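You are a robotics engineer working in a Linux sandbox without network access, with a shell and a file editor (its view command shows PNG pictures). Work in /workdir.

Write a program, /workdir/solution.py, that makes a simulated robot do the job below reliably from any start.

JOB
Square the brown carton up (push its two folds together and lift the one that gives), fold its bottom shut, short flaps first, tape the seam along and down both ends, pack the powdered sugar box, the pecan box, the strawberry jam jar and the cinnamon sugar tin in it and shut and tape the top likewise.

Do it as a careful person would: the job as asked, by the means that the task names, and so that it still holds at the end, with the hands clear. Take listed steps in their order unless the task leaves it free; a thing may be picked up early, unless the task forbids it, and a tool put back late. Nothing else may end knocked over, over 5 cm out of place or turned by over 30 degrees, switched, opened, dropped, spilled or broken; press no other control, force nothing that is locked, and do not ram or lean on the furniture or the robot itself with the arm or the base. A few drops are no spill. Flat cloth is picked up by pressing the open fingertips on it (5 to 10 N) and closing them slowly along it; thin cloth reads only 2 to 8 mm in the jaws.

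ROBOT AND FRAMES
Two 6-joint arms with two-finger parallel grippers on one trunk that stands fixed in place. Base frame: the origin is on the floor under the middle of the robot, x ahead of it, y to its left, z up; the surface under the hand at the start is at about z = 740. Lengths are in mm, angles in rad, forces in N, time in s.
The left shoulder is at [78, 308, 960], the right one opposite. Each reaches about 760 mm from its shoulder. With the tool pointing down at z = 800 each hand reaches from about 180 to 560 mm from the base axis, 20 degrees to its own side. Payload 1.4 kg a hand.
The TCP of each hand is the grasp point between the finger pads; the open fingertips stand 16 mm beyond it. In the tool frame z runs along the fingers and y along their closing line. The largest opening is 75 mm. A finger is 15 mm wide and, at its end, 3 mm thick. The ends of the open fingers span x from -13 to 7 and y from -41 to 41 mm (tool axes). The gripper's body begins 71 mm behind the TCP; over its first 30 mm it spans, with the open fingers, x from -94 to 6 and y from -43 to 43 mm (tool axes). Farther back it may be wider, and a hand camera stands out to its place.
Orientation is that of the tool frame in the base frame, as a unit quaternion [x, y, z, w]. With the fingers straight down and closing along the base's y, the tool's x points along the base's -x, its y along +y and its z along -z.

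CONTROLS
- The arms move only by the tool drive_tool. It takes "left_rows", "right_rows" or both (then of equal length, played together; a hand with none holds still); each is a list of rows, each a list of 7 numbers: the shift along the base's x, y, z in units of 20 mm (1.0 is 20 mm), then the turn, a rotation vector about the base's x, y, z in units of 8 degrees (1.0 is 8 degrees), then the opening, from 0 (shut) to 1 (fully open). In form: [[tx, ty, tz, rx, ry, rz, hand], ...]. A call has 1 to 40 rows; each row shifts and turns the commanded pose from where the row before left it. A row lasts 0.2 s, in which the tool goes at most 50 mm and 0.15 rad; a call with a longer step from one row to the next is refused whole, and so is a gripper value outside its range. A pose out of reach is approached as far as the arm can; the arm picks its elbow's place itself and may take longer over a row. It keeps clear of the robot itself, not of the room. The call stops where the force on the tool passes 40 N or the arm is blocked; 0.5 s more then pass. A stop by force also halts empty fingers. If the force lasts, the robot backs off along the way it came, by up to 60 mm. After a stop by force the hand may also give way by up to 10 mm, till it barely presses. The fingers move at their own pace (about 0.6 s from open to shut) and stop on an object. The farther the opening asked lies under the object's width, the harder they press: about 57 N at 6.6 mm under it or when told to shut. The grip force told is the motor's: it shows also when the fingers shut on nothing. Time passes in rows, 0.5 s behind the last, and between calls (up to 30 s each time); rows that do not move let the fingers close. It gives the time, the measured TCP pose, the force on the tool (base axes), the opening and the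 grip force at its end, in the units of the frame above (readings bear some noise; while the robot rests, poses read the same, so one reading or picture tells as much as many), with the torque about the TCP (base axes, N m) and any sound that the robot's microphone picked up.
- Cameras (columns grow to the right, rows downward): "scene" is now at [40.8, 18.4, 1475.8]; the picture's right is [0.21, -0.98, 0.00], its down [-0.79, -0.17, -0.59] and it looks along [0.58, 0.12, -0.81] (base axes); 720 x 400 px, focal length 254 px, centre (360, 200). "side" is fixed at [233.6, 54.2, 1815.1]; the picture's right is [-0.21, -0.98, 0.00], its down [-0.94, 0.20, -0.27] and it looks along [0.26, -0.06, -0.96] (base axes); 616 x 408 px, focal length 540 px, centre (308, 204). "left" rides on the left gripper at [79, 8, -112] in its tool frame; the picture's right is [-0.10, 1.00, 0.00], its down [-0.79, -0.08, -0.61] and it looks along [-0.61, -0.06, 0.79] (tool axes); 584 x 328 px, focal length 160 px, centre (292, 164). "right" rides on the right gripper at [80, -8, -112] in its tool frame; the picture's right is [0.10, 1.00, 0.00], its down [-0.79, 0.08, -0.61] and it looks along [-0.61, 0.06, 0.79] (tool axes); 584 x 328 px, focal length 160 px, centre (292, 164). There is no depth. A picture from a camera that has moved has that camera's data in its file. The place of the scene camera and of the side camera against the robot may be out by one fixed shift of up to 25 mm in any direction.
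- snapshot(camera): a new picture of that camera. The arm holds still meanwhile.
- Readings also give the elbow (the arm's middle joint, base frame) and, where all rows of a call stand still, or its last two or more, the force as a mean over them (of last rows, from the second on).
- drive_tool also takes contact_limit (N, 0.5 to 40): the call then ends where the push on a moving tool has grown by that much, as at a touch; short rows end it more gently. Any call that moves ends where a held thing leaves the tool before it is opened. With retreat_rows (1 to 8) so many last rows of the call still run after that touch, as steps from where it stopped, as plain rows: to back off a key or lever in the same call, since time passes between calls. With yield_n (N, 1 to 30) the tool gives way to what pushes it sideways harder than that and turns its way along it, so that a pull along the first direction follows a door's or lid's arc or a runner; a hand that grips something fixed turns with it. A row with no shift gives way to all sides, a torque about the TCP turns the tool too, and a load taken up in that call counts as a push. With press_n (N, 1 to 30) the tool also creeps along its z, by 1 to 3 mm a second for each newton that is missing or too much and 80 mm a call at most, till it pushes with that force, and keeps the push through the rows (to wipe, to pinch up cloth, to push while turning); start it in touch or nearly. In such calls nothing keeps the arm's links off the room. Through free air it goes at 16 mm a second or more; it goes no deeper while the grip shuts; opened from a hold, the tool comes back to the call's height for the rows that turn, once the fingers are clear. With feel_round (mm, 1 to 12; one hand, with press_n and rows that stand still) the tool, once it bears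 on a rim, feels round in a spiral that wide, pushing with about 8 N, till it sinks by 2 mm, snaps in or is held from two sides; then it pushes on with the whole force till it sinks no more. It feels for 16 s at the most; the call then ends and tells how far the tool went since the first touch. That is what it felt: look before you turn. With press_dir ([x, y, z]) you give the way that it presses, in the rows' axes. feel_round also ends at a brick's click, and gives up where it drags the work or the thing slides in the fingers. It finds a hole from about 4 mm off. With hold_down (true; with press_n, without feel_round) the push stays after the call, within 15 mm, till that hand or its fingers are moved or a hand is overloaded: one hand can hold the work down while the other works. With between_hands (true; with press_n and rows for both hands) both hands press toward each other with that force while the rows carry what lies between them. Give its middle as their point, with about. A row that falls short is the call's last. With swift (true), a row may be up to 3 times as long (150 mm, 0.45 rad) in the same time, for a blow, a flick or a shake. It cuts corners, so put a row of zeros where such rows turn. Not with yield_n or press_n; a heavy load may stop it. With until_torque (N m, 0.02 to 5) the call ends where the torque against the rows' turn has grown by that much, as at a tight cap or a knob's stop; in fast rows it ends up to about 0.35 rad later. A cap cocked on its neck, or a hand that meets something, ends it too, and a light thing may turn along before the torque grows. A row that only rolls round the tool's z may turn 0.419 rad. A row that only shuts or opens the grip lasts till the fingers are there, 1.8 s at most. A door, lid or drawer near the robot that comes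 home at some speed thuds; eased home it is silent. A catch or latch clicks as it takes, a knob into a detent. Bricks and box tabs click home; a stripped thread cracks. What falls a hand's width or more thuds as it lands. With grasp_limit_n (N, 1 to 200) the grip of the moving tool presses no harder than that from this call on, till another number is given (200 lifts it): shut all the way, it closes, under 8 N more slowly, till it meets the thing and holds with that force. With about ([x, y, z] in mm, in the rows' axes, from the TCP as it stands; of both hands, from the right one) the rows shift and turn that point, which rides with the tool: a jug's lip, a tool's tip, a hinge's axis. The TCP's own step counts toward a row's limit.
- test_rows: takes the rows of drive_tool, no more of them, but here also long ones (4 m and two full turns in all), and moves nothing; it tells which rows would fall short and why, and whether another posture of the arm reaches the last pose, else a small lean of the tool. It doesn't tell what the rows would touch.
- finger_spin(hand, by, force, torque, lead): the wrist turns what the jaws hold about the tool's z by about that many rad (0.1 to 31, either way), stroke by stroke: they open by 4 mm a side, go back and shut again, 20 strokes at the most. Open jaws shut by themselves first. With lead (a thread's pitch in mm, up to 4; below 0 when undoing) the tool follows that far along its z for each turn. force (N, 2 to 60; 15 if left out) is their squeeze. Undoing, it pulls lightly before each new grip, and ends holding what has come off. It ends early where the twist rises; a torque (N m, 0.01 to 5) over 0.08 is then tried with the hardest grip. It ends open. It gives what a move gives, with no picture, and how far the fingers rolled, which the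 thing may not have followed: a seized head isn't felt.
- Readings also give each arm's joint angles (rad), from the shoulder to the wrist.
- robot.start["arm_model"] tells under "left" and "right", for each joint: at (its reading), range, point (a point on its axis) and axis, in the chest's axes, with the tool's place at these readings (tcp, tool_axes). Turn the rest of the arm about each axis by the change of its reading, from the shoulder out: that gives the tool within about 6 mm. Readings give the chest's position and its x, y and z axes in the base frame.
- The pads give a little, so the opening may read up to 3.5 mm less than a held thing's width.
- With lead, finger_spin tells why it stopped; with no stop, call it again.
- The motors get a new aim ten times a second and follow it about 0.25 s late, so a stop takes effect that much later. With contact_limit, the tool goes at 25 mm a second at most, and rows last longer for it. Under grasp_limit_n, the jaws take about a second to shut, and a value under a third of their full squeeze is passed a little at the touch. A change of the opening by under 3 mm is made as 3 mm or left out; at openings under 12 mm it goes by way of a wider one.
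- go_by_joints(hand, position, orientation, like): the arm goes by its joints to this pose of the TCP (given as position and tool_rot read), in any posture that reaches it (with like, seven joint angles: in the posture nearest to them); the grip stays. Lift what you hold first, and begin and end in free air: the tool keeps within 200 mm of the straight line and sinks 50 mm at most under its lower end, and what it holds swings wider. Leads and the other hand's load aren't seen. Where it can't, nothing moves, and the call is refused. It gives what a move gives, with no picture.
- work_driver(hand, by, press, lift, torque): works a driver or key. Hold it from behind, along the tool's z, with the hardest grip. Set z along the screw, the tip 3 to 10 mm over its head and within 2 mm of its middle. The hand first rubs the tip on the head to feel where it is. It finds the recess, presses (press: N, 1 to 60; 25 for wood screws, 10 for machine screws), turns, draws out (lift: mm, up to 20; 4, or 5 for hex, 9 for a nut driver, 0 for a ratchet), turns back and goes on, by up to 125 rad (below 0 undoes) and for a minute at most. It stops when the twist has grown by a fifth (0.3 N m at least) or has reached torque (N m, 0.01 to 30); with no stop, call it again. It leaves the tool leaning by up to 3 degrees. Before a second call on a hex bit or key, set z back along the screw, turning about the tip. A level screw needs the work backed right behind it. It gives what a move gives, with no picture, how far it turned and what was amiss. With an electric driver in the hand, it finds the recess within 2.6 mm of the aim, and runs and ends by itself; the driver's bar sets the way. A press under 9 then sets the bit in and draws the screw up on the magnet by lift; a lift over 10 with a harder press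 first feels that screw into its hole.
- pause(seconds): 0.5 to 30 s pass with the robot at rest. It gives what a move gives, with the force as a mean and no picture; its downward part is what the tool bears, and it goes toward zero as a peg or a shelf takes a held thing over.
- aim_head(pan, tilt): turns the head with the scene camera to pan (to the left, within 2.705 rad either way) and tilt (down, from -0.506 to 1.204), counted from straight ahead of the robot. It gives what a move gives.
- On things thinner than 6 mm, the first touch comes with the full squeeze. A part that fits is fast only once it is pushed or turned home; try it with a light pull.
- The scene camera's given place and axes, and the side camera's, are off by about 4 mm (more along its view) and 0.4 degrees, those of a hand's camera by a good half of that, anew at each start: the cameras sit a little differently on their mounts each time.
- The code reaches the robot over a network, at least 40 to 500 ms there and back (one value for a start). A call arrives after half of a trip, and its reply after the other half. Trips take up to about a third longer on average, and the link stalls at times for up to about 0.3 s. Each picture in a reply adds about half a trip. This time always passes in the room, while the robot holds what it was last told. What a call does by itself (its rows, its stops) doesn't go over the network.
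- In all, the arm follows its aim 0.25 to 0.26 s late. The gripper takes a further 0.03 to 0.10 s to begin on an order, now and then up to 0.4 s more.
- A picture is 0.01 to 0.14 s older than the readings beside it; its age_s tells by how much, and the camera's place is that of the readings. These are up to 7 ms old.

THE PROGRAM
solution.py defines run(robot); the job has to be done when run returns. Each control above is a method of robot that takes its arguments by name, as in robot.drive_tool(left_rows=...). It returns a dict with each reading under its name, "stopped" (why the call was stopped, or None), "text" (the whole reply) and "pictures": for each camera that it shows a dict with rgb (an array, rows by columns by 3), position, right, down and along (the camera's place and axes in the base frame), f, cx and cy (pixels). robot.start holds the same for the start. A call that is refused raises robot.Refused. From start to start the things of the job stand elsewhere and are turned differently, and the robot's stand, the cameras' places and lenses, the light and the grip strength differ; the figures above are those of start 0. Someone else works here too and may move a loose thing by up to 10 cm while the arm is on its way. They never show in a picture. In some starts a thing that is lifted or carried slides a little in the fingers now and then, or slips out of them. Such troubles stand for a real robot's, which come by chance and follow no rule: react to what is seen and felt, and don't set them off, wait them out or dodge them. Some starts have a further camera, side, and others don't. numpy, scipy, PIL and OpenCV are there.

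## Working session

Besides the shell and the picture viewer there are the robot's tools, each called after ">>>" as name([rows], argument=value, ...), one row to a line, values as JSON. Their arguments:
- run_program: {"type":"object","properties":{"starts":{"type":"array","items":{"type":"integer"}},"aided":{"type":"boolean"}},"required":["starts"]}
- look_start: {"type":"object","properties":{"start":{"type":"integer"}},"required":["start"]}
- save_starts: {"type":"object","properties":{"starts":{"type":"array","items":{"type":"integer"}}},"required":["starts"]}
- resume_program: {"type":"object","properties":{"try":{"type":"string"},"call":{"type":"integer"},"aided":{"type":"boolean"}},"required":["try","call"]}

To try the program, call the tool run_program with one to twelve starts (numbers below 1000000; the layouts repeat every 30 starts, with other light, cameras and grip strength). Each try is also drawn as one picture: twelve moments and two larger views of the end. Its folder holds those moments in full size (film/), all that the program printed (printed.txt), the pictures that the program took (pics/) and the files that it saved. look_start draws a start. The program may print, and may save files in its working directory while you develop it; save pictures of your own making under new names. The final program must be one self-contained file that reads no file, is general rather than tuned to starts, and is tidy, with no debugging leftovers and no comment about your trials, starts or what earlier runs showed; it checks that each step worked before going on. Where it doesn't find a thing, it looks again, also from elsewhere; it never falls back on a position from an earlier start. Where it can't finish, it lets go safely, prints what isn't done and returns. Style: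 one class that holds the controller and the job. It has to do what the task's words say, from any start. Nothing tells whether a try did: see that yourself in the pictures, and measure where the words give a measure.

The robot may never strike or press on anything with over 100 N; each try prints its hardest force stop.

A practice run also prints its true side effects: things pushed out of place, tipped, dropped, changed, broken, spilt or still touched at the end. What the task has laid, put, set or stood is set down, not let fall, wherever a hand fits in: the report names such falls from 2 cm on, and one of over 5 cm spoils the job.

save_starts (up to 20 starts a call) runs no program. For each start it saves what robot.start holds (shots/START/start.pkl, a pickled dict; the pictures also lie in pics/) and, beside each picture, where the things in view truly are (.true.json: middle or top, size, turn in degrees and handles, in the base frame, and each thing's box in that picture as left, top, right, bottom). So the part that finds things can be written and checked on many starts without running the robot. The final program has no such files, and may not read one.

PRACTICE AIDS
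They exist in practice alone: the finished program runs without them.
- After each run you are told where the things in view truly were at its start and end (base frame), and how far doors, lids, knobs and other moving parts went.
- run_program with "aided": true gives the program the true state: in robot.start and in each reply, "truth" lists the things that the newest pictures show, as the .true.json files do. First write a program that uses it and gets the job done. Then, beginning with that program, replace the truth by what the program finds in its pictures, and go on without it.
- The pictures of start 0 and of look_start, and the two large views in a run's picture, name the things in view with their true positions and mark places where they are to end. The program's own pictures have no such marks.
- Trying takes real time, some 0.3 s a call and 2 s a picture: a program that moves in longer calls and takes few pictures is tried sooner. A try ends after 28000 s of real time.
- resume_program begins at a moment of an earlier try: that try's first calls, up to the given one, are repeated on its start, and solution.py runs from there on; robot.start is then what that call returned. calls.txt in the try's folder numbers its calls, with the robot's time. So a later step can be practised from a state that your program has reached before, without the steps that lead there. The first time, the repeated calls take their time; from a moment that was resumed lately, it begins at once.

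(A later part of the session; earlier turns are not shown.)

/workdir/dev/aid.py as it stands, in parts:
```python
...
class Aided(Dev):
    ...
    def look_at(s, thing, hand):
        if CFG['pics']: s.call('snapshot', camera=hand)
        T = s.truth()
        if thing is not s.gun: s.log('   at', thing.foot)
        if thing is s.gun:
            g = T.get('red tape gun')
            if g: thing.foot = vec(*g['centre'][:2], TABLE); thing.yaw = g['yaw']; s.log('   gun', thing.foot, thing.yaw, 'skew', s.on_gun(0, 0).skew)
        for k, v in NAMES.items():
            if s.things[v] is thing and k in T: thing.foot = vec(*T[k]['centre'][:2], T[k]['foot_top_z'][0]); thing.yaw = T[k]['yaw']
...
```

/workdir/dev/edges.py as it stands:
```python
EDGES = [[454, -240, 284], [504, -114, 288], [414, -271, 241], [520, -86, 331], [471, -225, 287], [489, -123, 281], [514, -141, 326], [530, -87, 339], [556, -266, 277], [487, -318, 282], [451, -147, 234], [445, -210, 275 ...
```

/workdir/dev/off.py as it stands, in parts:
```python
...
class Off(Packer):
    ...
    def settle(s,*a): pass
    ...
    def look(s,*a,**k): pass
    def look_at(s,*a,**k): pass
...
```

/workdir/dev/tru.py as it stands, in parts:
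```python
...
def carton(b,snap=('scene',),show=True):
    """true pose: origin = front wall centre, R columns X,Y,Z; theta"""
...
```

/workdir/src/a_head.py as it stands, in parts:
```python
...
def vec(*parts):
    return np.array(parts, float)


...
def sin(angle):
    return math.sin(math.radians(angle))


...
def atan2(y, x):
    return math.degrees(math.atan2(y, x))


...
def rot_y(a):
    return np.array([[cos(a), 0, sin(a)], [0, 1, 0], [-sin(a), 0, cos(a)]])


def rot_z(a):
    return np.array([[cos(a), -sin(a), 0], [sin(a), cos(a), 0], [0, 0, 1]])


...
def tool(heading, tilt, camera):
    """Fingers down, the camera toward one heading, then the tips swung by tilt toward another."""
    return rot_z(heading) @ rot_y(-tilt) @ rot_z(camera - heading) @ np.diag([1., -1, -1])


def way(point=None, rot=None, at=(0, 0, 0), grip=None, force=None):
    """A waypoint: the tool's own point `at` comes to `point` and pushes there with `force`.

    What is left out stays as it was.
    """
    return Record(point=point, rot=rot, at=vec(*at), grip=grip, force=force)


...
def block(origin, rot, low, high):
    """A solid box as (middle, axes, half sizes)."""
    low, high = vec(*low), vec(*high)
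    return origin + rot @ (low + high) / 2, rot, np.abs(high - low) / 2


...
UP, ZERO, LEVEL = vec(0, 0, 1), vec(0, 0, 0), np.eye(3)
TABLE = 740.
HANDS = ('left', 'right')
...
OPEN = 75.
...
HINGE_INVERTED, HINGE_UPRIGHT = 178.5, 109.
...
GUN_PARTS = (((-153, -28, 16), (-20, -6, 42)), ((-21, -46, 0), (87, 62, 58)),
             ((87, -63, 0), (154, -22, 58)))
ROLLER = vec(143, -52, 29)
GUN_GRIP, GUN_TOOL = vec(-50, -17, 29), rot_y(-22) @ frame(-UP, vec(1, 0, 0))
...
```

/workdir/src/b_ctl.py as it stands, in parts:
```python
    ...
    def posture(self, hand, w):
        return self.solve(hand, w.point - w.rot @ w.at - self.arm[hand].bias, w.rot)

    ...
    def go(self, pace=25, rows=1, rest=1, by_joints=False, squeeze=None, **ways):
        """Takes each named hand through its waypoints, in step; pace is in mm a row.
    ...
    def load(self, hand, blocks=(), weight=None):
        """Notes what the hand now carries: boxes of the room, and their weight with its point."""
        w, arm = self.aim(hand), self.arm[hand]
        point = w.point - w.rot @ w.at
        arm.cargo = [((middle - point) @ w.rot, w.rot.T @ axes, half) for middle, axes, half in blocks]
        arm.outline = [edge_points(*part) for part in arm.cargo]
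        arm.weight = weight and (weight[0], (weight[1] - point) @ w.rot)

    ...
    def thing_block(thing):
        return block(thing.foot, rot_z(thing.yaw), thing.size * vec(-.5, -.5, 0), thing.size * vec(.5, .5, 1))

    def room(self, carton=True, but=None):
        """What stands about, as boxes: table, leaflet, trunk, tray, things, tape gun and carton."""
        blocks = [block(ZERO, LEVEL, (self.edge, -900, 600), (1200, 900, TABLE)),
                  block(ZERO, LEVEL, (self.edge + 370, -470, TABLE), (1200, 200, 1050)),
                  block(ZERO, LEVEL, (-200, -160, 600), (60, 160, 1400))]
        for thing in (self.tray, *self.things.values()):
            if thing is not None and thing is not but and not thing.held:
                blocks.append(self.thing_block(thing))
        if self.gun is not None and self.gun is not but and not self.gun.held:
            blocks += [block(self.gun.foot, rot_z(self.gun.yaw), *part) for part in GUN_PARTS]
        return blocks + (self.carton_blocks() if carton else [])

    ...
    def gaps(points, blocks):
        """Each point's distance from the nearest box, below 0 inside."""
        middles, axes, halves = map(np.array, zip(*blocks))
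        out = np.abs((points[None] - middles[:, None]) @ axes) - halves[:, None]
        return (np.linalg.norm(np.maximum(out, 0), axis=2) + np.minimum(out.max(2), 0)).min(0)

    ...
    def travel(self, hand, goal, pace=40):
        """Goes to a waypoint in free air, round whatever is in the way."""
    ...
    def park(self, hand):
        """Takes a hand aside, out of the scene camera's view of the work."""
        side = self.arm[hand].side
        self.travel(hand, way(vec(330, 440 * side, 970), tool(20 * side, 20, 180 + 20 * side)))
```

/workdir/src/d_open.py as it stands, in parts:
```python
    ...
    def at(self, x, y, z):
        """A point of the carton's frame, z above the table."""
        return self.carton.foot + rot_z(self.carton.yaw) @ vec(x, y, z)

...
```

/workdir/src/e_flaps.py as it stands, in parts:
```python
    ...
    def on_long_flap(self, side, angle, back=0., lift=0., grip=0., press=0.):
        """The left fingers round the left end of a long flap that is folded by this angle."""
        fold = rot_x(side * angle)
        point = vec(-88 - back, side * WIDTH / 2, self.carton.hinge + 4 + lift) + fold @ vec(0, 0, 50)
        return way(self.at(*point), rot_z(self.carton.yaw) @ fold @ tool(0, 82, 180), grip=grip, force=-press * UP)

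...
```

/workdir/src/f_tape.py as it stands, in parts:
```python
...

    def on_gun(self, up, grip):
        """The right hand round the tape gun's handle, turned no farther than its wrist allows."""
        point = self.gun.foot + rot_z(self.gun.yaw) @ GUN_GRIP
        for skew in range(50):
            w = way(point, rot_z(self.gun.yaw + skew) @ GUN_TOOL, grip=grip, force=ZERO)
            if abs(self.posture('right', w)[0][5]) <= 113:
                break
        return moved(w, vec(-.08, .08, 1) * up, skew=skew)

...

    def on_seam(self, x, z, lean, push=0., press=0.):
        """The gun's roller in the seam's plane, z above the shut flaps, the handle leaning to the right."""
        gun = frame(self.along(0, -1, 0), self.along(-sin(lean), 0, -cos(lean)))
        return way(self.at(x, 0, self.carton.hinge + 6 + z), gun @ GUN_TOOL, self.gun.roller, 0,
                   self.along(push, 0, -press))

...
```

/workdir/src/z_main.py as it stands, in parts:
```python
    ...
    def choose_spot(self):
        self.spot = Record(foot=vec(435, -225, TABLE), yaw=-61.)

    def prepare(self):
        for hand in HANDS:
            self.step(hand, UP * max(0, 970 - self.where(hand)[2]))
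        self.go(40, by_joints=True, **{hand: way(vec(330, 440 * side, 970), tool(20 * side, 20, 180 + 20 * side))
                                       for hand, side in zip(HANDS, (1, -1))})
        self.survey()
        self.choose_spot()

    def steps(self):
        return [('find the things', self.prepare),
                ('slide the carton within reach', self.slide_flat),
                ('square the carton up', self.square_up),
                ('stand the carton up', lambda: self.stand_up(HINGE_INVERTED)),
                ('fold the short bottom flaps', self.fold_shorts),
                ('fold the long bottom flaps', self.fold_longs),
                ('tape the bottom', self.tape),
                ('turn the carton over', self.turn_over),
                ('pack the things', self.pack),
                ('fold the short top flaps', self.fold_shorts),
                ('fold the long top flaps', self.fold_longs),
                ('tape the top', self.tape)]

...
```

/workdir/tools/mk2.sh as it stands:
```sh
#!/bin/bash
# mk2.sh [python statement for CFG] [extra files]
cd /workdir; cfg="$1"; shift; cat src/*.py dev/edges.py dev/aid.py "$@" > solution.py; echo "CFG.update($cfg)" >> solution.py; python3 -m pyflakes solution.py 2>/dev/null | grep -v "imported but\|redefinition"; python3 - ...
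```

```bash
cd /workdir; python3 - <<'E'
p='src/f_tape.py'; s=open(p).read()
a=s.index("    def on_gun("); b=s.index("    def on_seam(")
s=s[:a]+'''    def on_gun(self, up, grip, hold=GUN_TOOL):
        """The right hand round the tape gun's handle."""
        axes = rot_z(self.gun.yaw)
        point = self.gun.foot + axes @ (GUN_GRIP if hold is GUN_TOOL else GUN_GRIP - vec(15, 0, 0))
        return way(point + vec(-.08, .08, 1) * up, axes @ hold, grip=grip, force=ZERO)

    def take_gun(self, hold, lift):
        self.travel('right', self.on_gun(70, OPEN, hold))
        self.settle('right')
        self.look_at(self.gun, 'right')
        self.go(12, right=[self.on_gun(60, OPEN, hold), self.on_gun(0, OPEN, hold)])
        self.go(rows=5, right=way(grip=0), squeeze=200)
        foot, axes = self.gun.foot, rot_z(self.gun.yaw)
        self.gun.held = True
        self.load('right', [block(foot, axes, *part) for part in GUN_PARTS], (4.5, foot + axes @ vec(20, -5, 25)))
        self.gun.roller = (ROLLER - GUN_GRIP) @ GUN_TOOL
        self.go(12, right=self.on_gun(lift, 0, hold))

    def set_gun(self, hold, place):
        self.gun.foot, self.gun.yaw = place
        self.go(12, right=[self.on_gun(30, 0, hold), self.on_gun(6, 0, hold)])
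        self.settle('right')
        self.go(3, right=self.on_gun(-2, 0, hold))
        self.load('right')
        self.go(rows=3, right=self.on_gun(0, 0, hold))
        self.go(rows=4, right=way(grip=OPEN))
        self.go(15, right=self.on_gun(110, OPEN, hold))
        self.gun.held = False

    def move_gun(self, place):
        """Lays the gun elsewhere. For this the hand takes it the other way round, which turns its wrist less."""
        hold = GUN_TOOL @ rot_z(180)
        self.take_gun(hold, 30)
        self.set_gun(hold, place)

    def ready_gun(self):
        """Lays the gun clear of the work and turned so that the wrist can take it for taping."""
        x, y = self.gun.foot[:2]
        foot = vec(np.clip(x, 470, 540), y - np.clip(y + 545, 0, 90), TABLE)
        self.gun.home, self.gun.rest = (self.gun.foot, self.gun.yaw), (foot, atan2(y + 280, x - 110) + 66)
        self.move_gun(self.gun.rest)

    def fetch_gun(self):
        self.take_gun(GUN_TOOL, 130)

    def return_gun(self):
        self.gun.foot, self.gun.yaw = self.gun.rest
        self.travel('right', self.on_gun(130, 0), 30)
        self.set_gun(GUN_TOOL, self.gun.rest)

'''+s[b:]
s=s.replace("(foot, atan2(y + 280, x - 110) + 66)","(foot, atan2(foot[1] + 260, foot[0] - 100) + 62)")
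open(p,'w').write(s)
p='src/z_main.py'; s=open(p).read()
s=s.replace("""        self.spot = Record(foot=vec(435, -225, TABLE), yaw=-61.)
""","""        \"\"\"The work spot: in reach of both hands, with room for the carton to turn beside the tray.\"\"\"
        for y in range(-225, -266, -10):
            foot = vec(435 + (y + 225) / 4, y, TABLE)
            if self.gaps(foot[None], [self.thing_block(self.tray)])[0] > 145:
                break
        self.spot = Record(foot=foot, yaw=atan2(y - 300, foot[0] - 60) - 6.5)
""")
s=s.replace("""        self.choose_spot()

    def steps""","""        self.choose_spot()
        self.ready_gun()
        self.park('right')

    def finish(self):
        self.move_gun(self.gun.home)
        for hand in HANDS:
            self.park(hand)
        self.look()

    def steps""")
s=s.replace("""('tape the top', self.tape)]""","""('tape the top', self.tape),
                ('put the tape gun back', self.finish)]""")
open(p,'w').write(s)
p='src/b_ctl.py'; s=open(p).read()
s=s.replace("block(ZERO, LEVEL, (self.edge + 370, -470, TABLE), (1200, 200, 1050))","block(vec(self.edge + 400, 0, TABLE), rot_y(12), (0, -560, 0), (300, 200, 320))")
open(p,'w').write(s)
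p='dev/aid.py'; s=open(p).read()
s=s.replace(", 'skew', s.on_gun(0, 0).skew)",")")
open(p,'w').write(s)
E
cat > dev/s10.py <<'E'
exec(open('/workdir/dev/off.py').read())
for st in (0,1,3,7,9,16,21,25,17):
    P=Off(st); P.look_at=lambda *a:None; print(st,P.spot); P.ready_gun(); print(P.gun.rest,P.posture('right',P.on_gun(0,0)),P.posture('right',P.on_gun(130,0))[1])
P=Off(0); P.carton=Record(foot=P.spot.foot,yaw=P.spot.yaw,shear=90,hinge=HINGE_UPRIGHT,flaps={})
for side in (1,-1):
  for a,b in ((0,60),(0,0),(72,0),(72,55)): print(side,a,b,P.posture('left',P.on_long_flap(side,a,b)))
E
python3 dev/s10.py
```

```text
0 namespace(foot=array([ 435., -225.,  740.]), yaw=-60.96232220802562)
(array([ 509., -581.,  740.]), 23.873720681692845) (array([-49.,  59.,  73.,  42.,  21., 109.]), np.float64(9.217638624040774)) 9.339943175817467
1 namespace(foot=array([ 435., -225.,  740.]), yaw=-60.96232220802562)
(array([ 503., -544.,  740.]), 26.83749979139958) (array([-46.,  54.,  83.,  37.,  21., 108.]), np.float64(9.823837555448762)) 9.867679038982004
3 namespace(foot=array([ 435., -225.,  740.]), yaw=-60.96232220802562)
(array([ 540., -516.,  740.]), 31.80837703904239) (array([-41.,  58.,  74.,  41.,  21., 109.]), np.float64(9.449940906619176)) 9.311092198364705
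7 namespace(foot=array([ 435., -225.,  740.]), yaw=-60.96232220802562)
(array([ 540., -517.,  740.]), 31.711187770266346) (array([-41.,  58.,  74.,  41.,  21., 109.]), np.float64(9.437070054805105)) 9.301223921711923
9 namespace(foot=array([ 425., -265.,  740.]), yaw=-63.63682445529228)
   set_gun:8 n8 r ik -6 table 60;
(array([ 497., -658.,  740.]), 16.92792987510061) (array([-55.,  68.,  54.,  51.,  21., 110.]), np.float64(8.38717957191858)) 8.692332095228352
16 namespace(foot=array([ 435., -225.,  740.]), yaw=-60.96232220802562)
   set_gun:2 n13 r ik 47 room1 -3;
   set_gun:4 n3 r ik 48 room1 -4;
(array([ 470., -531.,  740.]), 25.779743186803543) (array([-48.,  48.,  95.,  31.,  21., 107.]), np.float64(10.78691087786062)) 10.910476598456242
21 namespace(foot=array([ 435., -225.,  740.]), yaw=-60.96232220802562)
   set_gun:2 n9 r ik 45 room1 -9;
   set_gun:4 n3 r ik 46 room1 -12;
(array([ 470., -545.,  740.]), 24.394008642598273) (array([-49.,  49.,  93.,  32.,  21., 107.]), np.float64(10.592681653031633)) 10.75989133689346
25 namespace(foot=array([ 435., -225.,  740.]), yaw=-60.96232220802562)
(array([ 470., -601.,  740.]), 19.335664005110658) (array([-54.,  54.,  82.,  37.,  21., 108.]), np.float64(9.649424437136943)) 9.951450396546335
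17 namespace(foot=array([ 435., -225.,  740.]), yaw=-60.96232220802562)
   set_gun:2 n6 r ik -6 table 51;
   set_gun:4 n3 r ik -6 table 44;
   set_gun:6 n3 r ik -6 table 44;
   set_gun:7 n4 r ik -6 table 46;
   set_gun:8 n8 r ik -6 table 59;
(array([ 540., -627.,  740.]), 22.168821857143406) (array([-49.,  73.,  43.,  56.,  21., 110.]), np.float64(8.121082641850094)) 5.964803182937214
1 0 60 (array([-38.,  29., 130., -61., -23.,   3.]), np.float64(27.048957039699843))
1 0 0 (array([-41.,  37., 115., -54., -20.,   3.]), np.float64(34.16905634976962))
1 72 0 (array([-56.,  51., 120., -79.,   3.,  72.]), np.float64(9.132063673151634))
1 72 55 (array([-55.,  47., 134., -89.,   2.,  72.]), np.float64(-1.1555681220121556))
-1 0 60 (array([-61.,  26., 138., -66.,  -0.,   0.]), 22.079743094591123)
-1 0 0 (array([-61.,  34., 122., -58.,  -0.,   0.]), np.float64(29.99084167393046))
-1 72 0 (array([-45.,  52., 116., -76., -23., -71.]), np.float64(11.99727811107607))
-1 72 55 (array([-43.,  48., 130., -86., -26., -71.]), np.float64(2.299288334696982))
```

```bash
cd /workdir; python3 - <<'E'
p='src/f_tape.py'; s=open(p).read()
s=s.replace("hold = GUN_TOOL @ rot_z(180)","hold = tool(0, 34, 180)")
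s=s.replace("foot = vec(np.clip(x, 470, 540), y","foot = vec(min(np.clip(x, 470, 530), self.edge + 225), y")
open(p,'w').write(s)
p='src/e_flaps.py'; s=open(p).read()
s=s.replace("""        return way(self.at(*point), rot_z(self.carton.yaw) @ fold @ tool(0, 82, 180), grip=grip, force=-press * UP)""",
"""        rot = rot_z(self.carton.yaw) @ rot_y(back / 8 * sin(angle)) @ fold @ tool(0, 82, 180)
        return way(self.at(*point), rot, grip=grip, force=-press * UP)""")
open(p,'w').write(s)
E
python3 dev/s10.py | grep -v "^(\|namespace"; tools/mk2.sh "stop=None,pics=True"; grep -n "bad" dev/aid.py | cut -c1-160
```

```text
1 0 60 (array([-38.,  29., 130., -61., -23.,   3.]), np.float64(27.048957039699843))
1 0 0 (array([-41.,  37., 115., -54., -20.,   3.]), np.float64(34.16905634976962))
1 72 0 (array([-56.,  51., 120., -79.,   3.,  72.]), np.float64(9.132063673151634))
1 72 55 (array([-55.,  41., 135., -77.,   2.,  73.]), np.float64(11.070215545628429))
-1 0 60 (array([-61.,  26., 138., -66.,  -0.,   0.]), 22.079743094591123)
-1 0 0 (array([-61.,  34., 122., -58.,  -0.,   0.]), np.float64(29.99084167393046))
-1 72 0 (array([-45.,  52., 116., -76., -23., -71.]), np.float64(11.99727811107607))
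-1 72 55 (array([-43.,  42., 131., -73., -25., -69.]), np.float64(15.094738948450498))
86:            if r['stopped'] and 'left the tool' not in r['stopped'] or 'out of reach' in r['text']: s.bad = getattr(s, 'bad', 0) + 1
88:            if getattr(s, 'bad', 0) > CFG.get('bad', 3): s.bad = 0; raise RuntimeError('too many stops')
```

>>> run_program(starts=[1,3,9,16,21,24,26], aided=true)

```text
start 1: the program ran to its end; ended at 146 s after 59 calls; force stops 0; side effects: none; picture: runs/090_start1/film.png
truly, at the start (base frame, mm): powdered sugar box middle [651.0, 267.0, 762.0], turned 153.0 degrees; brown carton inside top [460.0, -92.0, 813.0], turned -116.0 degrees; pecan box middle [566.0, 311.0, 760.0], turned 153.0 degrees; strawberry jam jar middle [607.0, 180.0, 766.0], turned 153.0 degrees; cinnamon sugar tin middle [521.0, 223.0, 764.0], turned 153.0 degrees; brown carton back bottom flap middle [360.0, -199.0, 751.0], turned to 0.0 degrees (shut 90.0, open 0.0); brown carton front bottom flap middle [422.0, -74.0, 742.0], turned to 0.0 degrees (shut 90.0, open 0.0); brown carton left bottom flap middle [439.0, -49.0, 748.0], turned to 0.0 degrees (shut 90.0, open 0.0); brown carton right bottom flap middle [350.0, -228.0, 744.0], turned to -0.0 degrees (shut 90.0, open 0.0); toppings tray middle [587.0, 246.0, 746.0], turned 153.0 degrees; brown carton back wall middle [442.0, -240.0, 751.0], turned to 178.0 degrees (shut 90.0, open 0.0); brown carton left wall middle [517.0, -87.0, 748.0], turned to 2.0 degrees (shut 90.0, open 0.0); brown carton left top flap middle [596.0, -126.0, 748.0], turned to 0.0 degrees (shut 90.0, open 0.0); brown carton back top flap middle [524.0, -280.0, 751.0], turned to 0.0 degrees (shut 90.0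, open 0.0); brown carton front top flap middle [586.0, -155.0, 742.0], turned to 0.0 degrees (shut 90.0, open 0.0)
truly, at the end (base frame, mm): brown carton middle [493.0, -149.0, 742.0], turned -121.0 degrees; powdered sugar box middle [651.0, 267.0, 762.0], turned 153.0 degrees; brown carton inside top [450.0, -124.0, 813.0], turned -121.0 degrees; pecan box middle [566.0, 311.0, 760.0], turned 153.0 degrees; strawberry jam jar middle [607.0, 180.0, 766.0], turned 153.0 degrees; cinnamon sugar tin middle [521.0, 223.0, 764.0], turned 153.0 degrees; brown carton back wall middle [484.0, -164.0, 884.0], turned to 97.2 degrees (shut 90.0, open 0.0); brown carton back bottom flap middle [405.0, -118.0, 884.0], turned to 0.0 degrees (shut 90.0, open 0.0); brown carton back top flap middle [563.0, -211.0, 884.0], turned to 0.0 degrees (shut 90.0, open 0.0); brown carton left wall middle [540.0, -69.0, 813.0], turned to 82.8 degrees (shut 90.0, open 0.0); brown carton right wall middle [437.0, -245.0, 813.0], turned to 82.8 degrees (shut 90.0, open 0.0); brown carton left bottom flap middle [465.0, -25.0, 813.0], turned to 0.0 degrees (shut 90.0, open 0.0); brown carton right bottom flap middle [361.0, -200.0, 813.0], turned to 0.0 degrees (shut 90.0, open 0.0); brown carton left top flap middle [615.0, -114.0, 813.0], turned to 0.0 degrees (shut 90.0, open 0.0); brown carton right top flap middle [512.0, -289.0, 813.0], turned to -0.0 degrees (shut 90.0, open 0.0); brown carton front bottom flap middle [414.0, -103.0, 742.0], turned to 0.2 degrees (shut 90.0, open 0.0)
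truly, parts that move: brown carton back bottom flap turns from 90 (shut) to 0 (open) degrees: 0 at the start, 0 to 0 on the way, 0 at the end; brown carton front bottom flap turns from 90 (shut) to 0 (open) degrees: 0 at the start, 0 to 0.2 on the way, 0.2 at the end; brown carton left bottom flap turns from 90 (shut) to 0 (open) degrees: 0 at the start, 0 to 0 on the way, 0 at the end; brown carton right bottom flap turns from 90 (shut) to 0 (open) degrees: -0 at the start, -0 to -0 on the way, 0 at the end; brown carton back wall turns from 90 (shut) to 0 (open) degrees: 178 at the start, 45 to 178 on the way, 97.2 at the end; brown carton left wall turns from 90 (shut) to 0 (open) degrees: 2 at the start, 2 to 135 on the way, 82.8 at the end; brown carton left top flap turns from 90 (shut) to 0 (open) degrees: 0 at the start, 0 to 0 on the way, 0 at the end; brown carton back top flap turns from 90 (shut) to 0 (open) degrees: 0 at the start, 0 to 0 on the way, 0 at the end
FAILED the carton does not stand
0@0 1@20 2@30 3@50 end@59 real 65s | c 488,-157,73 yaw -121 th 83

start 3: the program ran to its end; ended at 761 s after 409 calls; force stops 3, the hardest at 44 N; side effects: brunch carton back is still touched; picture: runs/090_start3/film.png
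truly, at the start (base frame, mm): brown carton middle [520.0, -86.0, 742.0], turned -83.0 degrees; powdered sugar box middle [468.0, 283.0, 762.0], turned -99.0 degrees; brown carton inside top [471.0, -92.0, 813.0], turned -83.0 degrees; pecan box middle [453.0, 188.0, 760.0], turned -99.0 degrees; strawberry jam jar middle [565.0, 268.0, 766.0], turned -99.0 degrees; cinnamon sugar tin middle [550.0, 173.0, 764.0], turned -99.0 degrees; brown carton left bottom flap middle [430.0, -67.0, 748.0], turned to 0.0 degrees (shut 90.0, open 0.0); brown carton front bottom flap middle [429.0, -97.0, 742.0], turned to 0.0 degrees (shut 90.0, open 0.0); brown carton back bottom flap middle [446.0, -236.0, 751.0], turned to 0.0 degrees (shut 90.0, open 0.0); brown carton left wall middle [516.0, -56.0, 748.0], turned to 2.0 degrees (shut 90.0, open 0.0); brown carton back wall middle [537.0, -225.0, 751.0], turned to 178.0 degrees (shut 90.0, open 0.0); brown carton left top flap middle [603.0, -46.0, 748.0], turned to 0.0 degrees (shut 90.0, open 0.0); brown carton front top flap middle [611.0, -75.0, 742.0], turned to 0.0 degrees (shut 90.0, open 0.0); yellow napkin middle [536.0, 549.0, 764.0], its own corners [[503.0, 579.0, 741.0], [524.0, 431.0, 745.0], [565.0, 575.0, 799.0], [544.0, 673.0, 729.0]], 22% lying open; brown carton back top flap middle [628.0, -214.0, 751.0], turned to 0.0 degrees (shut 90.0, open 0.0); toppings tray middle [508.0, 228.0, 746.0], turned -99.0 degrees
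truly, at the end (base frame, mm): brown carton middle [426.0, -179.0, 742.0], turned 103.0 degrees; powdered sugar box middle [415.0, -131.0, 905.0], turned -167.0 degrees; brown carton inside top [475.0, -168.0, 814.0], turned 103.0 degrees; pecan box middle [453.0, 188.0, 760.0], turned -99.0 degrees; strawberry jam jar middle [565.0, 268.0, 766.0], turned -99.0 degrees; cinnamon sugar tin middle [550.0, 173.0, 764.0], turned -99.0 degrees; brown carton back wall middle [425.0, -175.0, 885.0], turned to 91.9 degrees (shut 90.0, open 0.0); brown carton back top flap middle [336.0, -195.0, 885.0], turned to 0.7 degrees (shut 90.0, open 0.0); brown carton back bottom flap middle [501.0, -158.0, 857.0], turned to 52.1 degrees (shut 90.0, open 0.0); brown carton right wall middle [403.0, -78.0, 814.0], turned to 88.1 degrees (shut 90.0, open 0.0); brown carton right bottom flap middle [463.0, -101.0, 815.0], turned to 88.3 degrees (shut 90.0, open 0.0); brown carton right top flap middle [318.0, -97.0, 813.0], turned to -0.0 degrees (shut 90.0, open 0.0); brown carton left bottom flap middle [492.0, -230.0, 813.0], turned to 87.9 degrees (shut 90.0, open 0.0); brown carton front bottom flap middle [506.0, -161.0, 766.0], turned to 43.2 degrees (shut 90.0, open 0.0); brown carton left wall middle [448.0, -276.0, 814.0], turned to 88.1 degrees (shut 90.0, open 0.0); brown carton front top flap middle [337.0, -199.0, 742.0], turned to 0.9 degrees (shut 90.0, open 0.0)
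truly, parts that move: brown carton left bottom flap turns from 90 (shut) to 0 (open) degrees: 0 at the start, 0 to 154.7 on the way, 87.9 at the end; brown carton front bottom flap turns from 90 (shut) to 0 (open) degrees: 0 at the start, -7.9 to 78.4 on the way, 43.2 at the end; brown carton back bottom flap turns from 90 (shut) to 0 (open) degrees: 0 at the start, -0.8 to 90.4 on the way, 52.1 at the end; brown carton left wall turns from 90 (shut) to 0 (open) degrees: 2 at the start, 2 to 135 on the way, 88.1 at the end; brown carton back wall turns from 90 (shut) to 0 (open) degrees: 178 at the start, 45 to 178 on the way, 91.9 at the end; brown carton left top flap turns from 90 (shut) to 0 (open) degrees: 0 at the start, 0 to 1.5 on the way, 1.4 at the end; brown carton front top flap turns from 90 (shut) to 0 (open) degrees: 0 at the start, -0.8 to 9.3 on the way, 0.9 at the end; brown carton back top flap turns from 90 (shut) to 0 (open) degrees: 0 at the start, -3.2 to 2.2 on the way, 0.7 at the end
FAILED too many stops
0@0 1@24 2@34 3@53 4@75 5@113 6@146 7@302 8@341 end@409 real 380s | c 426,-177,74 yaw -77 th 88 bB=52 fB=43 lB=88 rB=88

start 9: the program ran to its end; ended at 401 s after 212 calls; force stops 0; side effects: gc gun is still touched; picture: runs/090_start9/film.png
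truly, at the start (base frame, mm): brown carton middle [487.0, -318.0, 742.0], turned -119.0 degrees; powdered sugar box middle [396.0, 40.0, 762.0], turned -67.0 degrees; brown carton inside top [444.0, -294.0, 813.0], turned -119.0 degrees; pecan box middle [434.0, -48.0, 760.0], turned -67.0 degrees; strawberry jam jar middle [486.0, 78.0, 766.0], turned -67.0 degrees; cinnamon sugar tin middle [524.0, -10.0, 764.0], turned -67.0 degrees; brown carton back bottom flap middle [340.0, -397.0, 751.0], turned to 0.0 degrees (shut 90.0, open 0.0); brown carton front bottom flap middle [407.0, -274.0, 742.0], turned to 0.0 degrees (shut 90.0, open 0.0); brown carton left bottom flap middle [425.0, -249.0, 748.0], turned to 0.0 degrees (shut 90.0, open 0.0); yellow napkin middle [486.0, 449.0, 764.0], its own corners [[453.0, 479.0, 741.0], [474.0, 331.0, 745.0], [515.0, 475.0, 799.0], [494.0, 573.0, 729.0]], 22% lying open; brown carton back wall middle [420.0, -441.0, 751.0], turned to 178.0 degrees (shut 90.0, open 0.0); brown carton left wall middle [502.0, -291.0, 748.0], turned to 2.0 degrees (shut 90.0, open 0.0); brown carton back top flap middle [500.0, -484.0, 751.0], turned to 0.0 degrees (shut 90.0, open 0.0); brown carton front top flap middle [567.0, -362.0, 742.0], turned to 0.0 degrees (shut 90.0, open 0.0); brown carton left top flap middle [578.0, -334.0, 748.0], turned to 0.0 degrees (shut 90.0, open 0.0); toppings tray middle [459.0, 15.0, 746.0], turned -67.0 degrees
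truly, at the end (base frame, mm): brown carton middle [471.0, -371.0, 866.0], turned -18.0 degrees; powdered sugar box middle [396.0, 40.0, 762.0], turned -67.0 degrees; brown carton inside top [493.0, -303.0, 916.0], turned -18.0 degrees; pecan box middle [434.0, -48.0, 760.0], turned -67.0 degrees; strawberry jam jar middle [486.0, 78.0, 766.0], turned -67.0 degrees; cinnamon sugar tin middle [524.0, -10.0, 764.0], turned -67.0 degrees; red tape gun middle [575.0, -343.0, 1040.0], turned -134.0 degrees; brown carton left wall middle [400.0, -272.0, 866.0], turned to 87.2 degrees (shut 90.0, open 0.0); brown carton left bottom flap middle [433.0, -285.0, 922.0], turned to 84.0 degrees (shut 90.0, open 0.0); brown carton back bottom flap middle [514.0, -261.0, 946.0], turned to 46.9 degrees (shut 90.0, open 0.0); brown carton front bottom flap middle [471.0, -372.0, 958.0], turned to -1.0 degrees (shut 90.0, open 0.0); brown carton left top flap middle [399.0, -272.0, 779.0], turned to -0.7 degrees (shut 90.0, open 0.0); brown carton right bottom flap middle [564.0, -324.0, 902.0], turned to 117.5 degrees (shut 90.0, open 0.0); brown carton back wall middle [522.0, -236.0, 866.0], turned to 92.8 degrees (shut 90.0, open 0.0); brown carton back top flap middle [522.0, -237.0, 775.0], turned to 1.5 degrees (shut 90.0, open 0.0); brown carton front top flap middle [472.0, -370.0, 775.0], turned to 1.0 degrees (shut 90.0, open 0.0)
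truly, parts that move: brown carton back bottom flap turns from 90 (shut) to 0 (open) degrees: 0 at the start, -3.9 to 90.7 on the way, 46.9 at the end; brown carton front bottom flap turns from 90 (shut) to 0 (open) degrees: 0 at the start, -1.9 to 1.5 on the way, -1 at the end; brown carton left bottom flap turns from 90 (shut) to 0 (open) degrees: 0 at the start, 0 to 153.9 on the way, 84 at the end; brown carton back wall turns from 90 (shut) to 0 (open) degrees: 178 at the start, 45 to 178 on the way, 92.8 at the end; brown carton left wall turns from 90 (shut) to 0 (open) degrees: 2 at the start, 2 to 135 on the way, 87.2 at the end; brown carton back top flap turns from 90 (shut) to 0 (open) degrees: 0 at the start, 0 to 9.8 on the way, 1.5 at the end; brown carton front top flap turns from 90 (shut) to 0 (open) degrees: 0 at the start, -1.5 to 2.2 on the way, 1 at the end; brown carton left top flap turns from 90 (shut) to 0 (open) degrees: 0 at the start, -0.9 to 0 on the way, -0.7 at the end
FAILED too many stops
0@0 1@25 2@41 3@62 4@88 5@115 6@151 end@212 real 233s | c 497,-304,126 yaw -18 th 87 bB=47 lB=84 rB=118

start 16: the program ran to its end; ended at 287 s after 127 calls; force stops 0; side effects: brunch carton back bottom is still touched; picture: runs/090_start16/film.png
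truly, at the start (base frame, mm): brown carton middle [428.0, -101.0, 742.0], turned -83.0 degrees; powdered sugar box middle [394.0, 249.0, 762.0], turned -34.0 degrees; brown carton inside top [379.0, -106.0, 813.0], turned -83.0 degrees; pecan box middle [473.0, 196.0, 760.0], turned -34.0 degrees; strawberry jam jar middle [448.0, 331.0, 766.0], turned -34.0 degrees; cinnamon sugar tin middle [528.0, 277.0, 764.0], turned -34.0 degrees; brown carton left bottom flap middle [338.0, -81.0, 748.0], turned to 0.0 degrees (shut 90.0, open 0.0); brown carton front bottom flap middle [337.0, -111.0, 742.0], turned to 0.0 degrees (shut 90.0, open 0.0); brown carton left wall middle [425.0, -71.0, 748.0], turned to 2.0 degrees (shut 90.0, open 0.0); brown carton back bottom flap middle [353.0, -250.0, 751.0], turned to 0.0 degrees (shut 90.0, open 0.0); brown carton back wall middle [444.0, -240.0, 751.0], turned to 178.0 degrees (shut 90.0, open 0.0); yellow napkin middle [436.0, 649.0, 764.0], its own corners [[403.0, 679.0, 741.0], [424.0, 531.0, 745.0], [465.0, 675.0, 799.0], [444.0, 773.0, 729.0]], 22% lying open; brown carton left top flap middle [511.0, -61.0, 748.0], turned to 0.0 degrees (shut 90.0, open 0.0); brown carton front top flap middle [519.0, -90.0, 742.0], turned to 0.0 degrees (shut 90.0, open 0.0); toppings tray middle [460.0, 262.0, 746.0], turned -34.0 degrees; brown carton back top flap middle [535.0, -229.0, 751.0], turned to 0.0 degrees (shut 90.0, open 0.0)
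truly, at the end (base frame, mm): brown carton middle [390.0, -353.0, 893.0], turned -8.0 degrees; powdered sugar box middle [394.0, 249.0, 762.0], turned -34.0 degrees; brown carton inside top [419.0, -286.0, 941.0], turned -8.0 degrees; pecan box middle [473.0, 196.0, 760.0], turned -34.0 degrees; strawberry jam jar middle [448.0, 331.0, 766.0], turned -34.0 degrees; cinnamon sugar tin middle [528.0, 277.0, 764.0], turned -34.0 degrees; brown carton right bottom flap middle [484.0, -293.0, 917.0], turned to 90.0 degrees (shut 90.0, open 0.0); brown carton left wall middle [310.0, -270.0, 932.0], turned to 87.2 degrees (shut 90.0, open 0.0); brown carton left bottom flap middle [362.0, -279.0, 966.0], turned to 90.0 degrees (shut 90.0, open 0.0); brown carton back bottom flap middle [433.0, -251.0, 944.0], turned to 90.3 degrees (shut 90.0, open 0.0); brown carton right wall middle [497.0, -296.0, 855.0], turned to 87.2 degrees (shut 90.0, open 0.0); brown carton left top flap middle [278.0, -263.0, 851.0], turned to 0.0 degrees (shut 90.0, open 0.0); brown carton front bottom flap middle [424.0, -361.0, 978.0], turned to -1.3 degrees (shut 90.0, open 0.0); brown carton back wall middle [417.0, -212.0, 894.0], turned to 92.8 degrees (shut 90.0, open 0.0); brown carton right top flap middle [465.0, -290.0, 774.0], turned to -0.0 degrees (shut 90.0, open 0.0); brown carton back top flap middle [384.0, -205.0, 809.0], turned to -1.3 degrees (shut 90.0, open 0.0)
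truly, parts that move: brown carton left bottom flap turns from 90 (shut) to 0 (open) degrees: 0 at the start, -2 to 155.3 on the way, 90 at the end; brown carton front bottom flap turns from 90 (shut) to 0 (open) degrees: 0 at the start, -1.5 to 0.4 on the way, -1.3 at the end; brown carton left wall turns from 90 (shut) to 0 (open) degrees: 2 at the start, 2 to 135 on the way, 87.2 at the end; brown carton back bottom flap turns from 90 (shut) to 0 (open) degrees: 0 at the start, -6.6 to 90.4 on the way, 90.3 at the end; brown carton back wall turns from 90 (shut) to 0 (open) degrees: 178 at the start, 45 to 178 on the way, 92.8 at the end; brown carton left top flap turns from 90 (shut) to 0 (open) degrees: 0 at the start, 0 to 0 on the way, 0 at the end; brown carton front top flap turns from 90 (shut) to 0 (open) degrees: 0 at the start, -0.1 to 2.4 on the way, 2.4 at the end; brown carton back top flap turns from 90 (shut) to 0 (open) degrees: 0 at the start, -1.8 to 2.4 on the way, -1.3 at the end
FAILED too many stops
0@0 1@23 2@33 3@53 4@77 5@103 end@127 real 153s | c 404,-283,154 yaw -8 th 87 up [-38, -93, 2] bB=90 lB=90 rB=90 fT=2

start 21: the program crashed; ended at 741 s after 369 calls; force stops 0; side effects: none; picture: runs/090_start21/film.png
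truly, at the start (base frame, mm): brown carton middle [431.0, -176.0, 742.0], turned -63.0 degrees; powdered sugar box middle [359.0, 239.0, 762.0], turned -124.0 degrees; brown carton inside top [387.0, -199.0, 813.0], turned -63.0 degrees; pecan box middle [305.0, 159.0, 760.0], turned -124.0 degrees; strawberry jam jar middle [440.0, 184.0, 766.0], turned -124.0 degrees; cinnamon sugar tin middle [386.0, 104.0, 764.0], turned -124.0 degrees; brown carton left bottom flap middle [339.0, -189.0, 748.0], turned to 0.0 degrees (shut 90.0, open 0.0); brown carton front bottom flap middle [350.0, -218.0, 742.0], turned to 0.0 degrees (shut 90.0, open 0.0); brown carton left wall middle [417.0, -149.0, 748.0], turned to 2.0 degrees (shut 90.0, open 0.0); toppings tray middle [371.0, 172.0, 746.0], turned -124.0 degrees; brown carton left top flap middle [495.0, -109.0, 748.0], turned to 0.0 degrees (shut 90.0, open 0.0); brown carton back bottom flap middle [414.0, -342.0, 751.0], turned to 0.0 degrees (shut 90.0, open 0.0); brown carton front top flap middle [512.0, -134.0, 742.0], turned to 0.0 degrees (shut 90.0, open 0.0); brown carton back wall middle [495.0, -300.0, 751.0], turned to 178.0 degrees (shut 90.0, open 0.0); brown carton back top flap middle [576.0, -258.0, 751.0], turned to 0.0 degrees (shut 90.0, open 0.0); carton leaflet middle [755.0, -246.0, 873.0], turned -83.0 degrees
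truly, at the end (base frame, mm): brown carton middle [387.0, -240.0, 798.0], turned 110.0 degrees; powdered sugar box middle [476.0, -165.0, 765.0], turned -161.0 degrees; brown carton inside top [454.0, -216.0, 748.0], turned 110.0 degrees; pecan box middle [335.0, 162.0, 760.0], turned -124.0 degrees; strawberry jam jar middle [440.0, 184.0, 766.0], turned -124.0 degrees; cinnamon sugar tin middle [386.0, 104.0, 764.0], turned -124.0 degrees; brown carton right top flap middle [418.0, -117.0, 885.0], turned to -0.0 degrees (shut 90.0, open 0.0); brown carton front top flap middle [387.0, -240.0, 889.0], turned to 0.5 degrees (shut 90.0, open 0.0); brown carton back top flap middle [519.0, -185.0, 889.0], turned to -0.1 degrees (shut 90.0, open 0.0); toppings tray middle [371.0, 172.0, 746.0], turned -124.0 degrees; brown carton left top flap middle [489.0, -308.0, 885.0], turned to 0.0 degrees (shut 90.0, open 0.0); brown carton right wall middle [418.0, -117.0, 798.0], turned to 87.4 degrees (shut 90.0, open 0.0); brown carton back wall middle [519.0, -185.0, 797.0], turned to 92.6 degrees (shut 90.0, open 0.0); brown carton left wall middle [488.0, -308.0, 798.0], turned to 87.4 degrees (shut 90.0, open 0.0); brown carton right bottom flap middle [431.0, -150.0, 746.0], turned to 89.7 degrees (shut 90.0, open 0.0); brown carton front bottom flap middle [420.0, -228.0, 742.0], turned to 89.9 degrees (shut 90.0, open 0.0)
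truly, parts that move: brown carton left bottom flap turns from 90 (shut) to 0 (open) degrees: 0 at the start, 0 to 154.9 on the way, 89.7 at the end; brown carton front bottom flap turns from 90 (shut) to 0 (open) degrees: 0 at the start, -2.1 to 90.4 on the way, 89.9 at the end; brown carton left wall turns from 90 (shut) to 0 (open) degrees: 2 at the start, 2 to 135 on the way, 87.4 at the end; brown carton left top flap turns from 90 (shut) to 0 (open) degrees: 0 at the start, 0 to 0 on the way, 0 at the end; brown carton back bottom flap turns from 90 (shut) to 0 (open) degrees: 0 at the start, -5.4 to 90.4 on the way, 89.8 at the end; brown carton front top flap turns from 90 (shut) to 0 (open) degrees: 0 at the start, -1.9 to 2.4 on the way, 0.5 at the end; brown carton back wall turns from 90 (shut) to 0 (open) degrees: 178 at the start, 45 to 178 on the way, 92.6 at the end; brown carton back top flap turns from 90 (shut) to 0 (open) degrees: 0 at the start, -0.3 to 2.7 on the way, -0.1 at the end
Traceback (most recent call last):
  File "solution.py", line 1406, in run
    (Dev if CFG['vision'] else Aided)(robot).work()
    ~~~~~~~~~~~~~~~~~~~~~~~~~~~~~~~~~~~~~~~~~~~~~^^
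  File "solution.py", line 1372, in work
    step(); s.k += 1; s.mark()
    ~~~~^^
  File "solution.py", line 1211, in pack
    self.pack_thing(thing)
    ~~~~~~~~~~~~~~~^^^^^^^
  File "solution.py", line 1189, in pack_thing
    self.relay(thing)
    ~~~~~~~~~~^^^^^^^
  File "solution.py", line 1164, in relay
    rot = turned(np.cross(rot[:, 1], unit(rot[:, 1] * (1, 1, 0))) * 58) @ rot
                          ~~~^^^^^^
TypeError: 'NoneType' object is not subscriptable

start 24: the program ran to its end; ended at 139 s after 59 calls; force stops 0; side effects: none; picture: runs/090_start24/film.png
truly, at the start (base frame, mm): brown carton middle [451.0, -249.0, 742.0], turned -92.0 degrees; powdered sugar box middle [354.0, -7.0, 762.0], turned -30.0 degrees; brown carton inside top [401.0, -247.0, 813.0], turned -92.0 degrees; pecan box middle [437.0, -56.0, 760.0], turned -30.0 degrees; strawberry jam jar middle [404.0, 77.0, 766.0], turned -30.0 degrees; cinnamon sugar tin middle [487.0, 29.0, 764.0], turned -30.0 degrees; brown carton front bottom flap middle [359.0, -246.0, 742.0], turned to 0.0 degrees (shut 90.0, open 0.0); brown carton left bottom flap middle [364.0, -216.0, 748.0], turned to 0.0 degrees (shut 90.0, open 0.0); brown carton back bottom flap middle [355.0, -386.0, 751.0], turned to 0.0 degrees (shut 90.0, open 0.0); brown carton left wall middle [452.0, -219.0, 748.0], turned to 2.0 degrees (shut 90.0, open 0.0); brown carton back wall middle [447.0, -389.0, 751.0], turned to 178.0 degrees (shut 90.0, open 0.0); yellow napkin middle [486.0, 499.0, 764.0], its own corners [[453.0, 529.0, 741.0], [474.0, 381.0, 745.0], [515.0, 525.0, 799.0], [494.0, 623.0, 729.0]], 22% lying open; brown carton left top flap middle [539.0, -221.0, 748.0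], turned to 0.0 degrees (shut 90.0, open 0.0); brown carton front top flap middle [542.0, -251.0, 742.0], turned to 0.0 degrees (shut 90.0, open 0.0); brown carton back top flap middle [538.0, -391.0, 751.0], turned to 0.0 degrees (shut 90.0, open 0.0); toppings tray middle [420.0, 10.0, 746.0], turned -30.0 degrees
truly, at the end (base frame, mm): brown carton middle [397.0, -269.0, 742.0], turned -92.0 degrees; powdered sugar box middle [354.0, -7.0, 762.0], turned -30.0 degrees; brown carton inside top [347.0, -267.0, 813.0], turned -92.0 degrees; pecan box middle [437.0, -55.0, 760.0], turned -30.0 degrees; strawberry jam jar middle [404.0, 77.0, 766.0], turned -30.0 degrees; cinnamon sugar tin middle [487.0, 29.0, 764.0], turned -30.0 degrees; brown carton back top flap middle [487.0, -289.0, 884.0], turned to -0.0 degrees (shut 90.0, open 0.0); brown carton back wall middle [396.0, -286.0, 884.0], turned to 96.8 degrees (shut 90.0, open 0.0); brown carton left top flap middle [488.0, -179.0, 813.0], turned to 0.0 degrees (shut 90.0, open 0.0); brown carton right bottom flap middle [305.0, -376.0, 813.0], turned to -0.0 degrees (shut 90.0, open 0.0); brown carton right wall middle [393.0, -379.0, 813.0], turned to 83.2 degrees (shut 90.0, open 0.0); brown carton left wall middle [400.0, -176.0, 813.0], turned to 83.2 degrees (shut 90.0, open 0.0); brown carton back bottom flap middle [305.0, -282.0, 884.0], turned to 1.2 degrees (shut 90.0, open 0.0); brown carton right top flap middle [480.0, -382.0, 813.0], turned to 0.4 degrees (shut 90.0, open 0.0); brown carton left bottom flap middle [313.0, -173.0, 813.0], turned to 1.3 degrees (shut 90.0, open 0.0); brown carton front top flap middle [488.0, -273.0, 742.0], turned to 0.1 degrees (shut 90.0, open 0.0)
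truly, parts that move: brown carton front bottom flap turns from 90 (shut) to 0 (open) degrees: 0 at the start, 0 to 0.1 on the way, 0.1 at the end; brown carton left bottom flap turns from 90 (shut) to 0 (open) degrees: 0 at the start, 0 to 3.3 on the way, 1.3 at the end; brown carton back bottom flap turns from 90 (shut) to 0 (open) degrees: 0 at the start, 0 to 1.2 on the way, 1.2 at the end; brown carton left wall turns from 90 (shut) to 0 (open) degrees: 2 at the start, 2 to 135 on the way, 83.2 at the end; brown carton back wall turns from 90 (shut) to 0 (open) degrees: 178 at the start, 45 to 178 on the way, 96.8 at the end; brown carton left top flap turns from 90 (shut) to 0 (open) degrees: 0 at the start, 0 to 0 on the way, 0 at the end; brown carton front top flap turns from 90 (shut) to 0 (open) degrees: 0 at the start, 0 to 0.1 on the way, 0.1 at the end; brown carton back top flap turns from 90 (shut) to 0 (open) degrees: 0 at the start, 0 to 0 on the way, -0 at the end
FAILED the carton does not stand
0@0 1@21 2@30 3@51 end@59 real 66s | c 397,-277,73 yaw -92 th 83

start 26: the program ran to its end; ended at 901 s after 439 calls; force stops 2, the hardest at 40 N; side effects: brunch carton back is still touched; picture: runs/090_start26/film.png
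truly, at the start (base frame, mm): brown carton middle [520.0, -248.0, 742.0], turned -122.0 degrees; powdered sugar box middle [588.0, 75.0, 762.0], turned 117.0 degrees; brown carton inside top [478.0, -221.0, 813.0], turned -122.0 degrees; pecan box middle [545.0, 161.0, 760.0], turned 117.0 degrees; strawberry jam jar middle [500.0, 31.0, 766.0], turned 117.0 degrees; cinnamon sugar tin middle [457.0, 117.0, 764.0], turned 117.0 degrees; yellow napkin middle [536.0, 449.0, 764.0], its own corners [[503.0, 479.0, 741.0], [524.0, 331.0, 745.0], [565.0, 475.0, 799.0], [544.0, 573.0, 729.0]], 22% lying open; brown carton back bottom flap middle [368.0, -318.0, 751.0], turned to 0.0 degrees (shut 90.0, open 0.0); brown carton front bottom flap middle [443.0, -199.0, 742.0], turned to 0.0 degrees (shut 90.0, open 0.0); brown carton left bottom flap middle [462.0, -176.0, 748.0], turned to 0.0 degrees (shut 90.0, open 0.0); brown carton back wall middle [446.0, -366.0, 751.0], turned to 178.0 degrees (shut 90.0, open 0.0); brown carton left wall middle [536.0, -222.0, 748.0], turned to 2.0 degrees (shut 90.0, open 0.0); brown carton back top flap middle [523.0, -415.0, 751.0], turned to 0.0 degrees (shut 90.0, open 0.0); brown carton front top flap middle [598.0, -297.0, 742.0], turned to 0.0 degrees (shut 90.0, open 0.0); brown carton left top flap middle [610.0, -269.0, 748.0], turned to 0.0 degrees (shut 90.0, open 0.0); red tape gun middle [529.0, -567.0, 769.0], turned 6.0 degrees
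truly, at the end (base frame, mm): brown carton middle [441.0, -17.0, 799.0], turned -12.0 degrees; powdered sugar box middle [485.0, -67.0, 791.0], turned 126.0 degrees; brown carton inside top [446.0, -91.0, 845.0], turned -12.0 degrees; pecan box middle [348.0, -32.0, 756.0], turned 43.0 degrees; strawberry jam jar middle [499.0, 34.0, 766.0], turned 116.0 degrees; cinnamon sugar tin middle [457.0, 118.0, 764.0], turned 117.0 degrees; brown carton back top flap middle [496.0, -18.0, 905.0], turned to 97.7 degrees (shut 90.0, open 0.0); brown carton back wall middle [490.0, -77.0, 920.0], turned to 92.8 degrees (shut 90.0, open 0.0); brown carton right top flap middle [586.0, 11.0, 845.0], turned to -1.1 degrees (shut 90.0, open 0.0); brown carton back bottom flap middle [456.0, -136.0, 872.0], turned to 51.0 degrees (shut 90.0, open 0.0); brown carton front top flap middle [472.0, 65.0, 827.0], turned to -1.2 degrees (shut 90.0, open 0.0); brown carton left top flap middle [403.0, 50.0, 928.0], turned to -1.1 degrees (shut 90.0, open 0.0); brown carton left bottom flap middle [389.0, -81.0, 868.0], turned to 88.6 degrees (shut 90.0, open 0.0); brown carton left wall middle [375.0, -28.0, 901.0], turned to 87.2 degrees (shut 90.0, open 0.0); brown carton front bottom flap middle [424.0, -98.0, 798.0], turned to 50.3 degrees (shut 90.0, open 0.0); toppings tray middle [523.0, 97.0, 746.0], turned 117.0 degrees
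truly, parts that move: brown carton back bottom flap turns from 90 (shut) to 0 (open) degrees: 0 at the start, -1.8 to 90.3 on the way, 51 at the end; brown carton front bottom flap turns from 90 (shut) to 0 (open) degrees: 0 at the start, -3 to 90.4 on the way, 50.3 at the end; brown carton left bottom flap turns from 90 (shut) to 0 (open) degrees: 0 at the start, 0 to 147.8 on the way, 88.6 at the end; brown carton back wall turns from 90 (shut) to 0 (open) degrees: 178 at the start, 45 to 178 on the way, 92.8 at the end; brown carton left wall turns from 90 (shut) to 0 (open) degrees: 2 at the start, 2 to 135 on the way, 87.2 at the end; brown carton back top flap turns from 90 (shut) to 0 (open) degrees: 0 at the start, -0.5 to 163.6 on the way, 97.7 at the end; brown carton front top flap turns from 90 (shut) to 0 (open) degrees: 0 at the start, -2.5 to 3.5 on the way, -1.2 at the end; brown carton left top flap turns from 90 (shut) to 0 (open) degrees: 0 at the start, -1.4 to 0.7 on the way, -1.1 at the end
FAILED too many stops
0@0 1@23 2@53 3@71 4@92 5@119 6@150 7@304 8@324 end@439 real 507s | c 466,-47,119 yaw -12 th 87 up [-40, 31, 86] bB=51 fB=50 lB=89 bT=98
```

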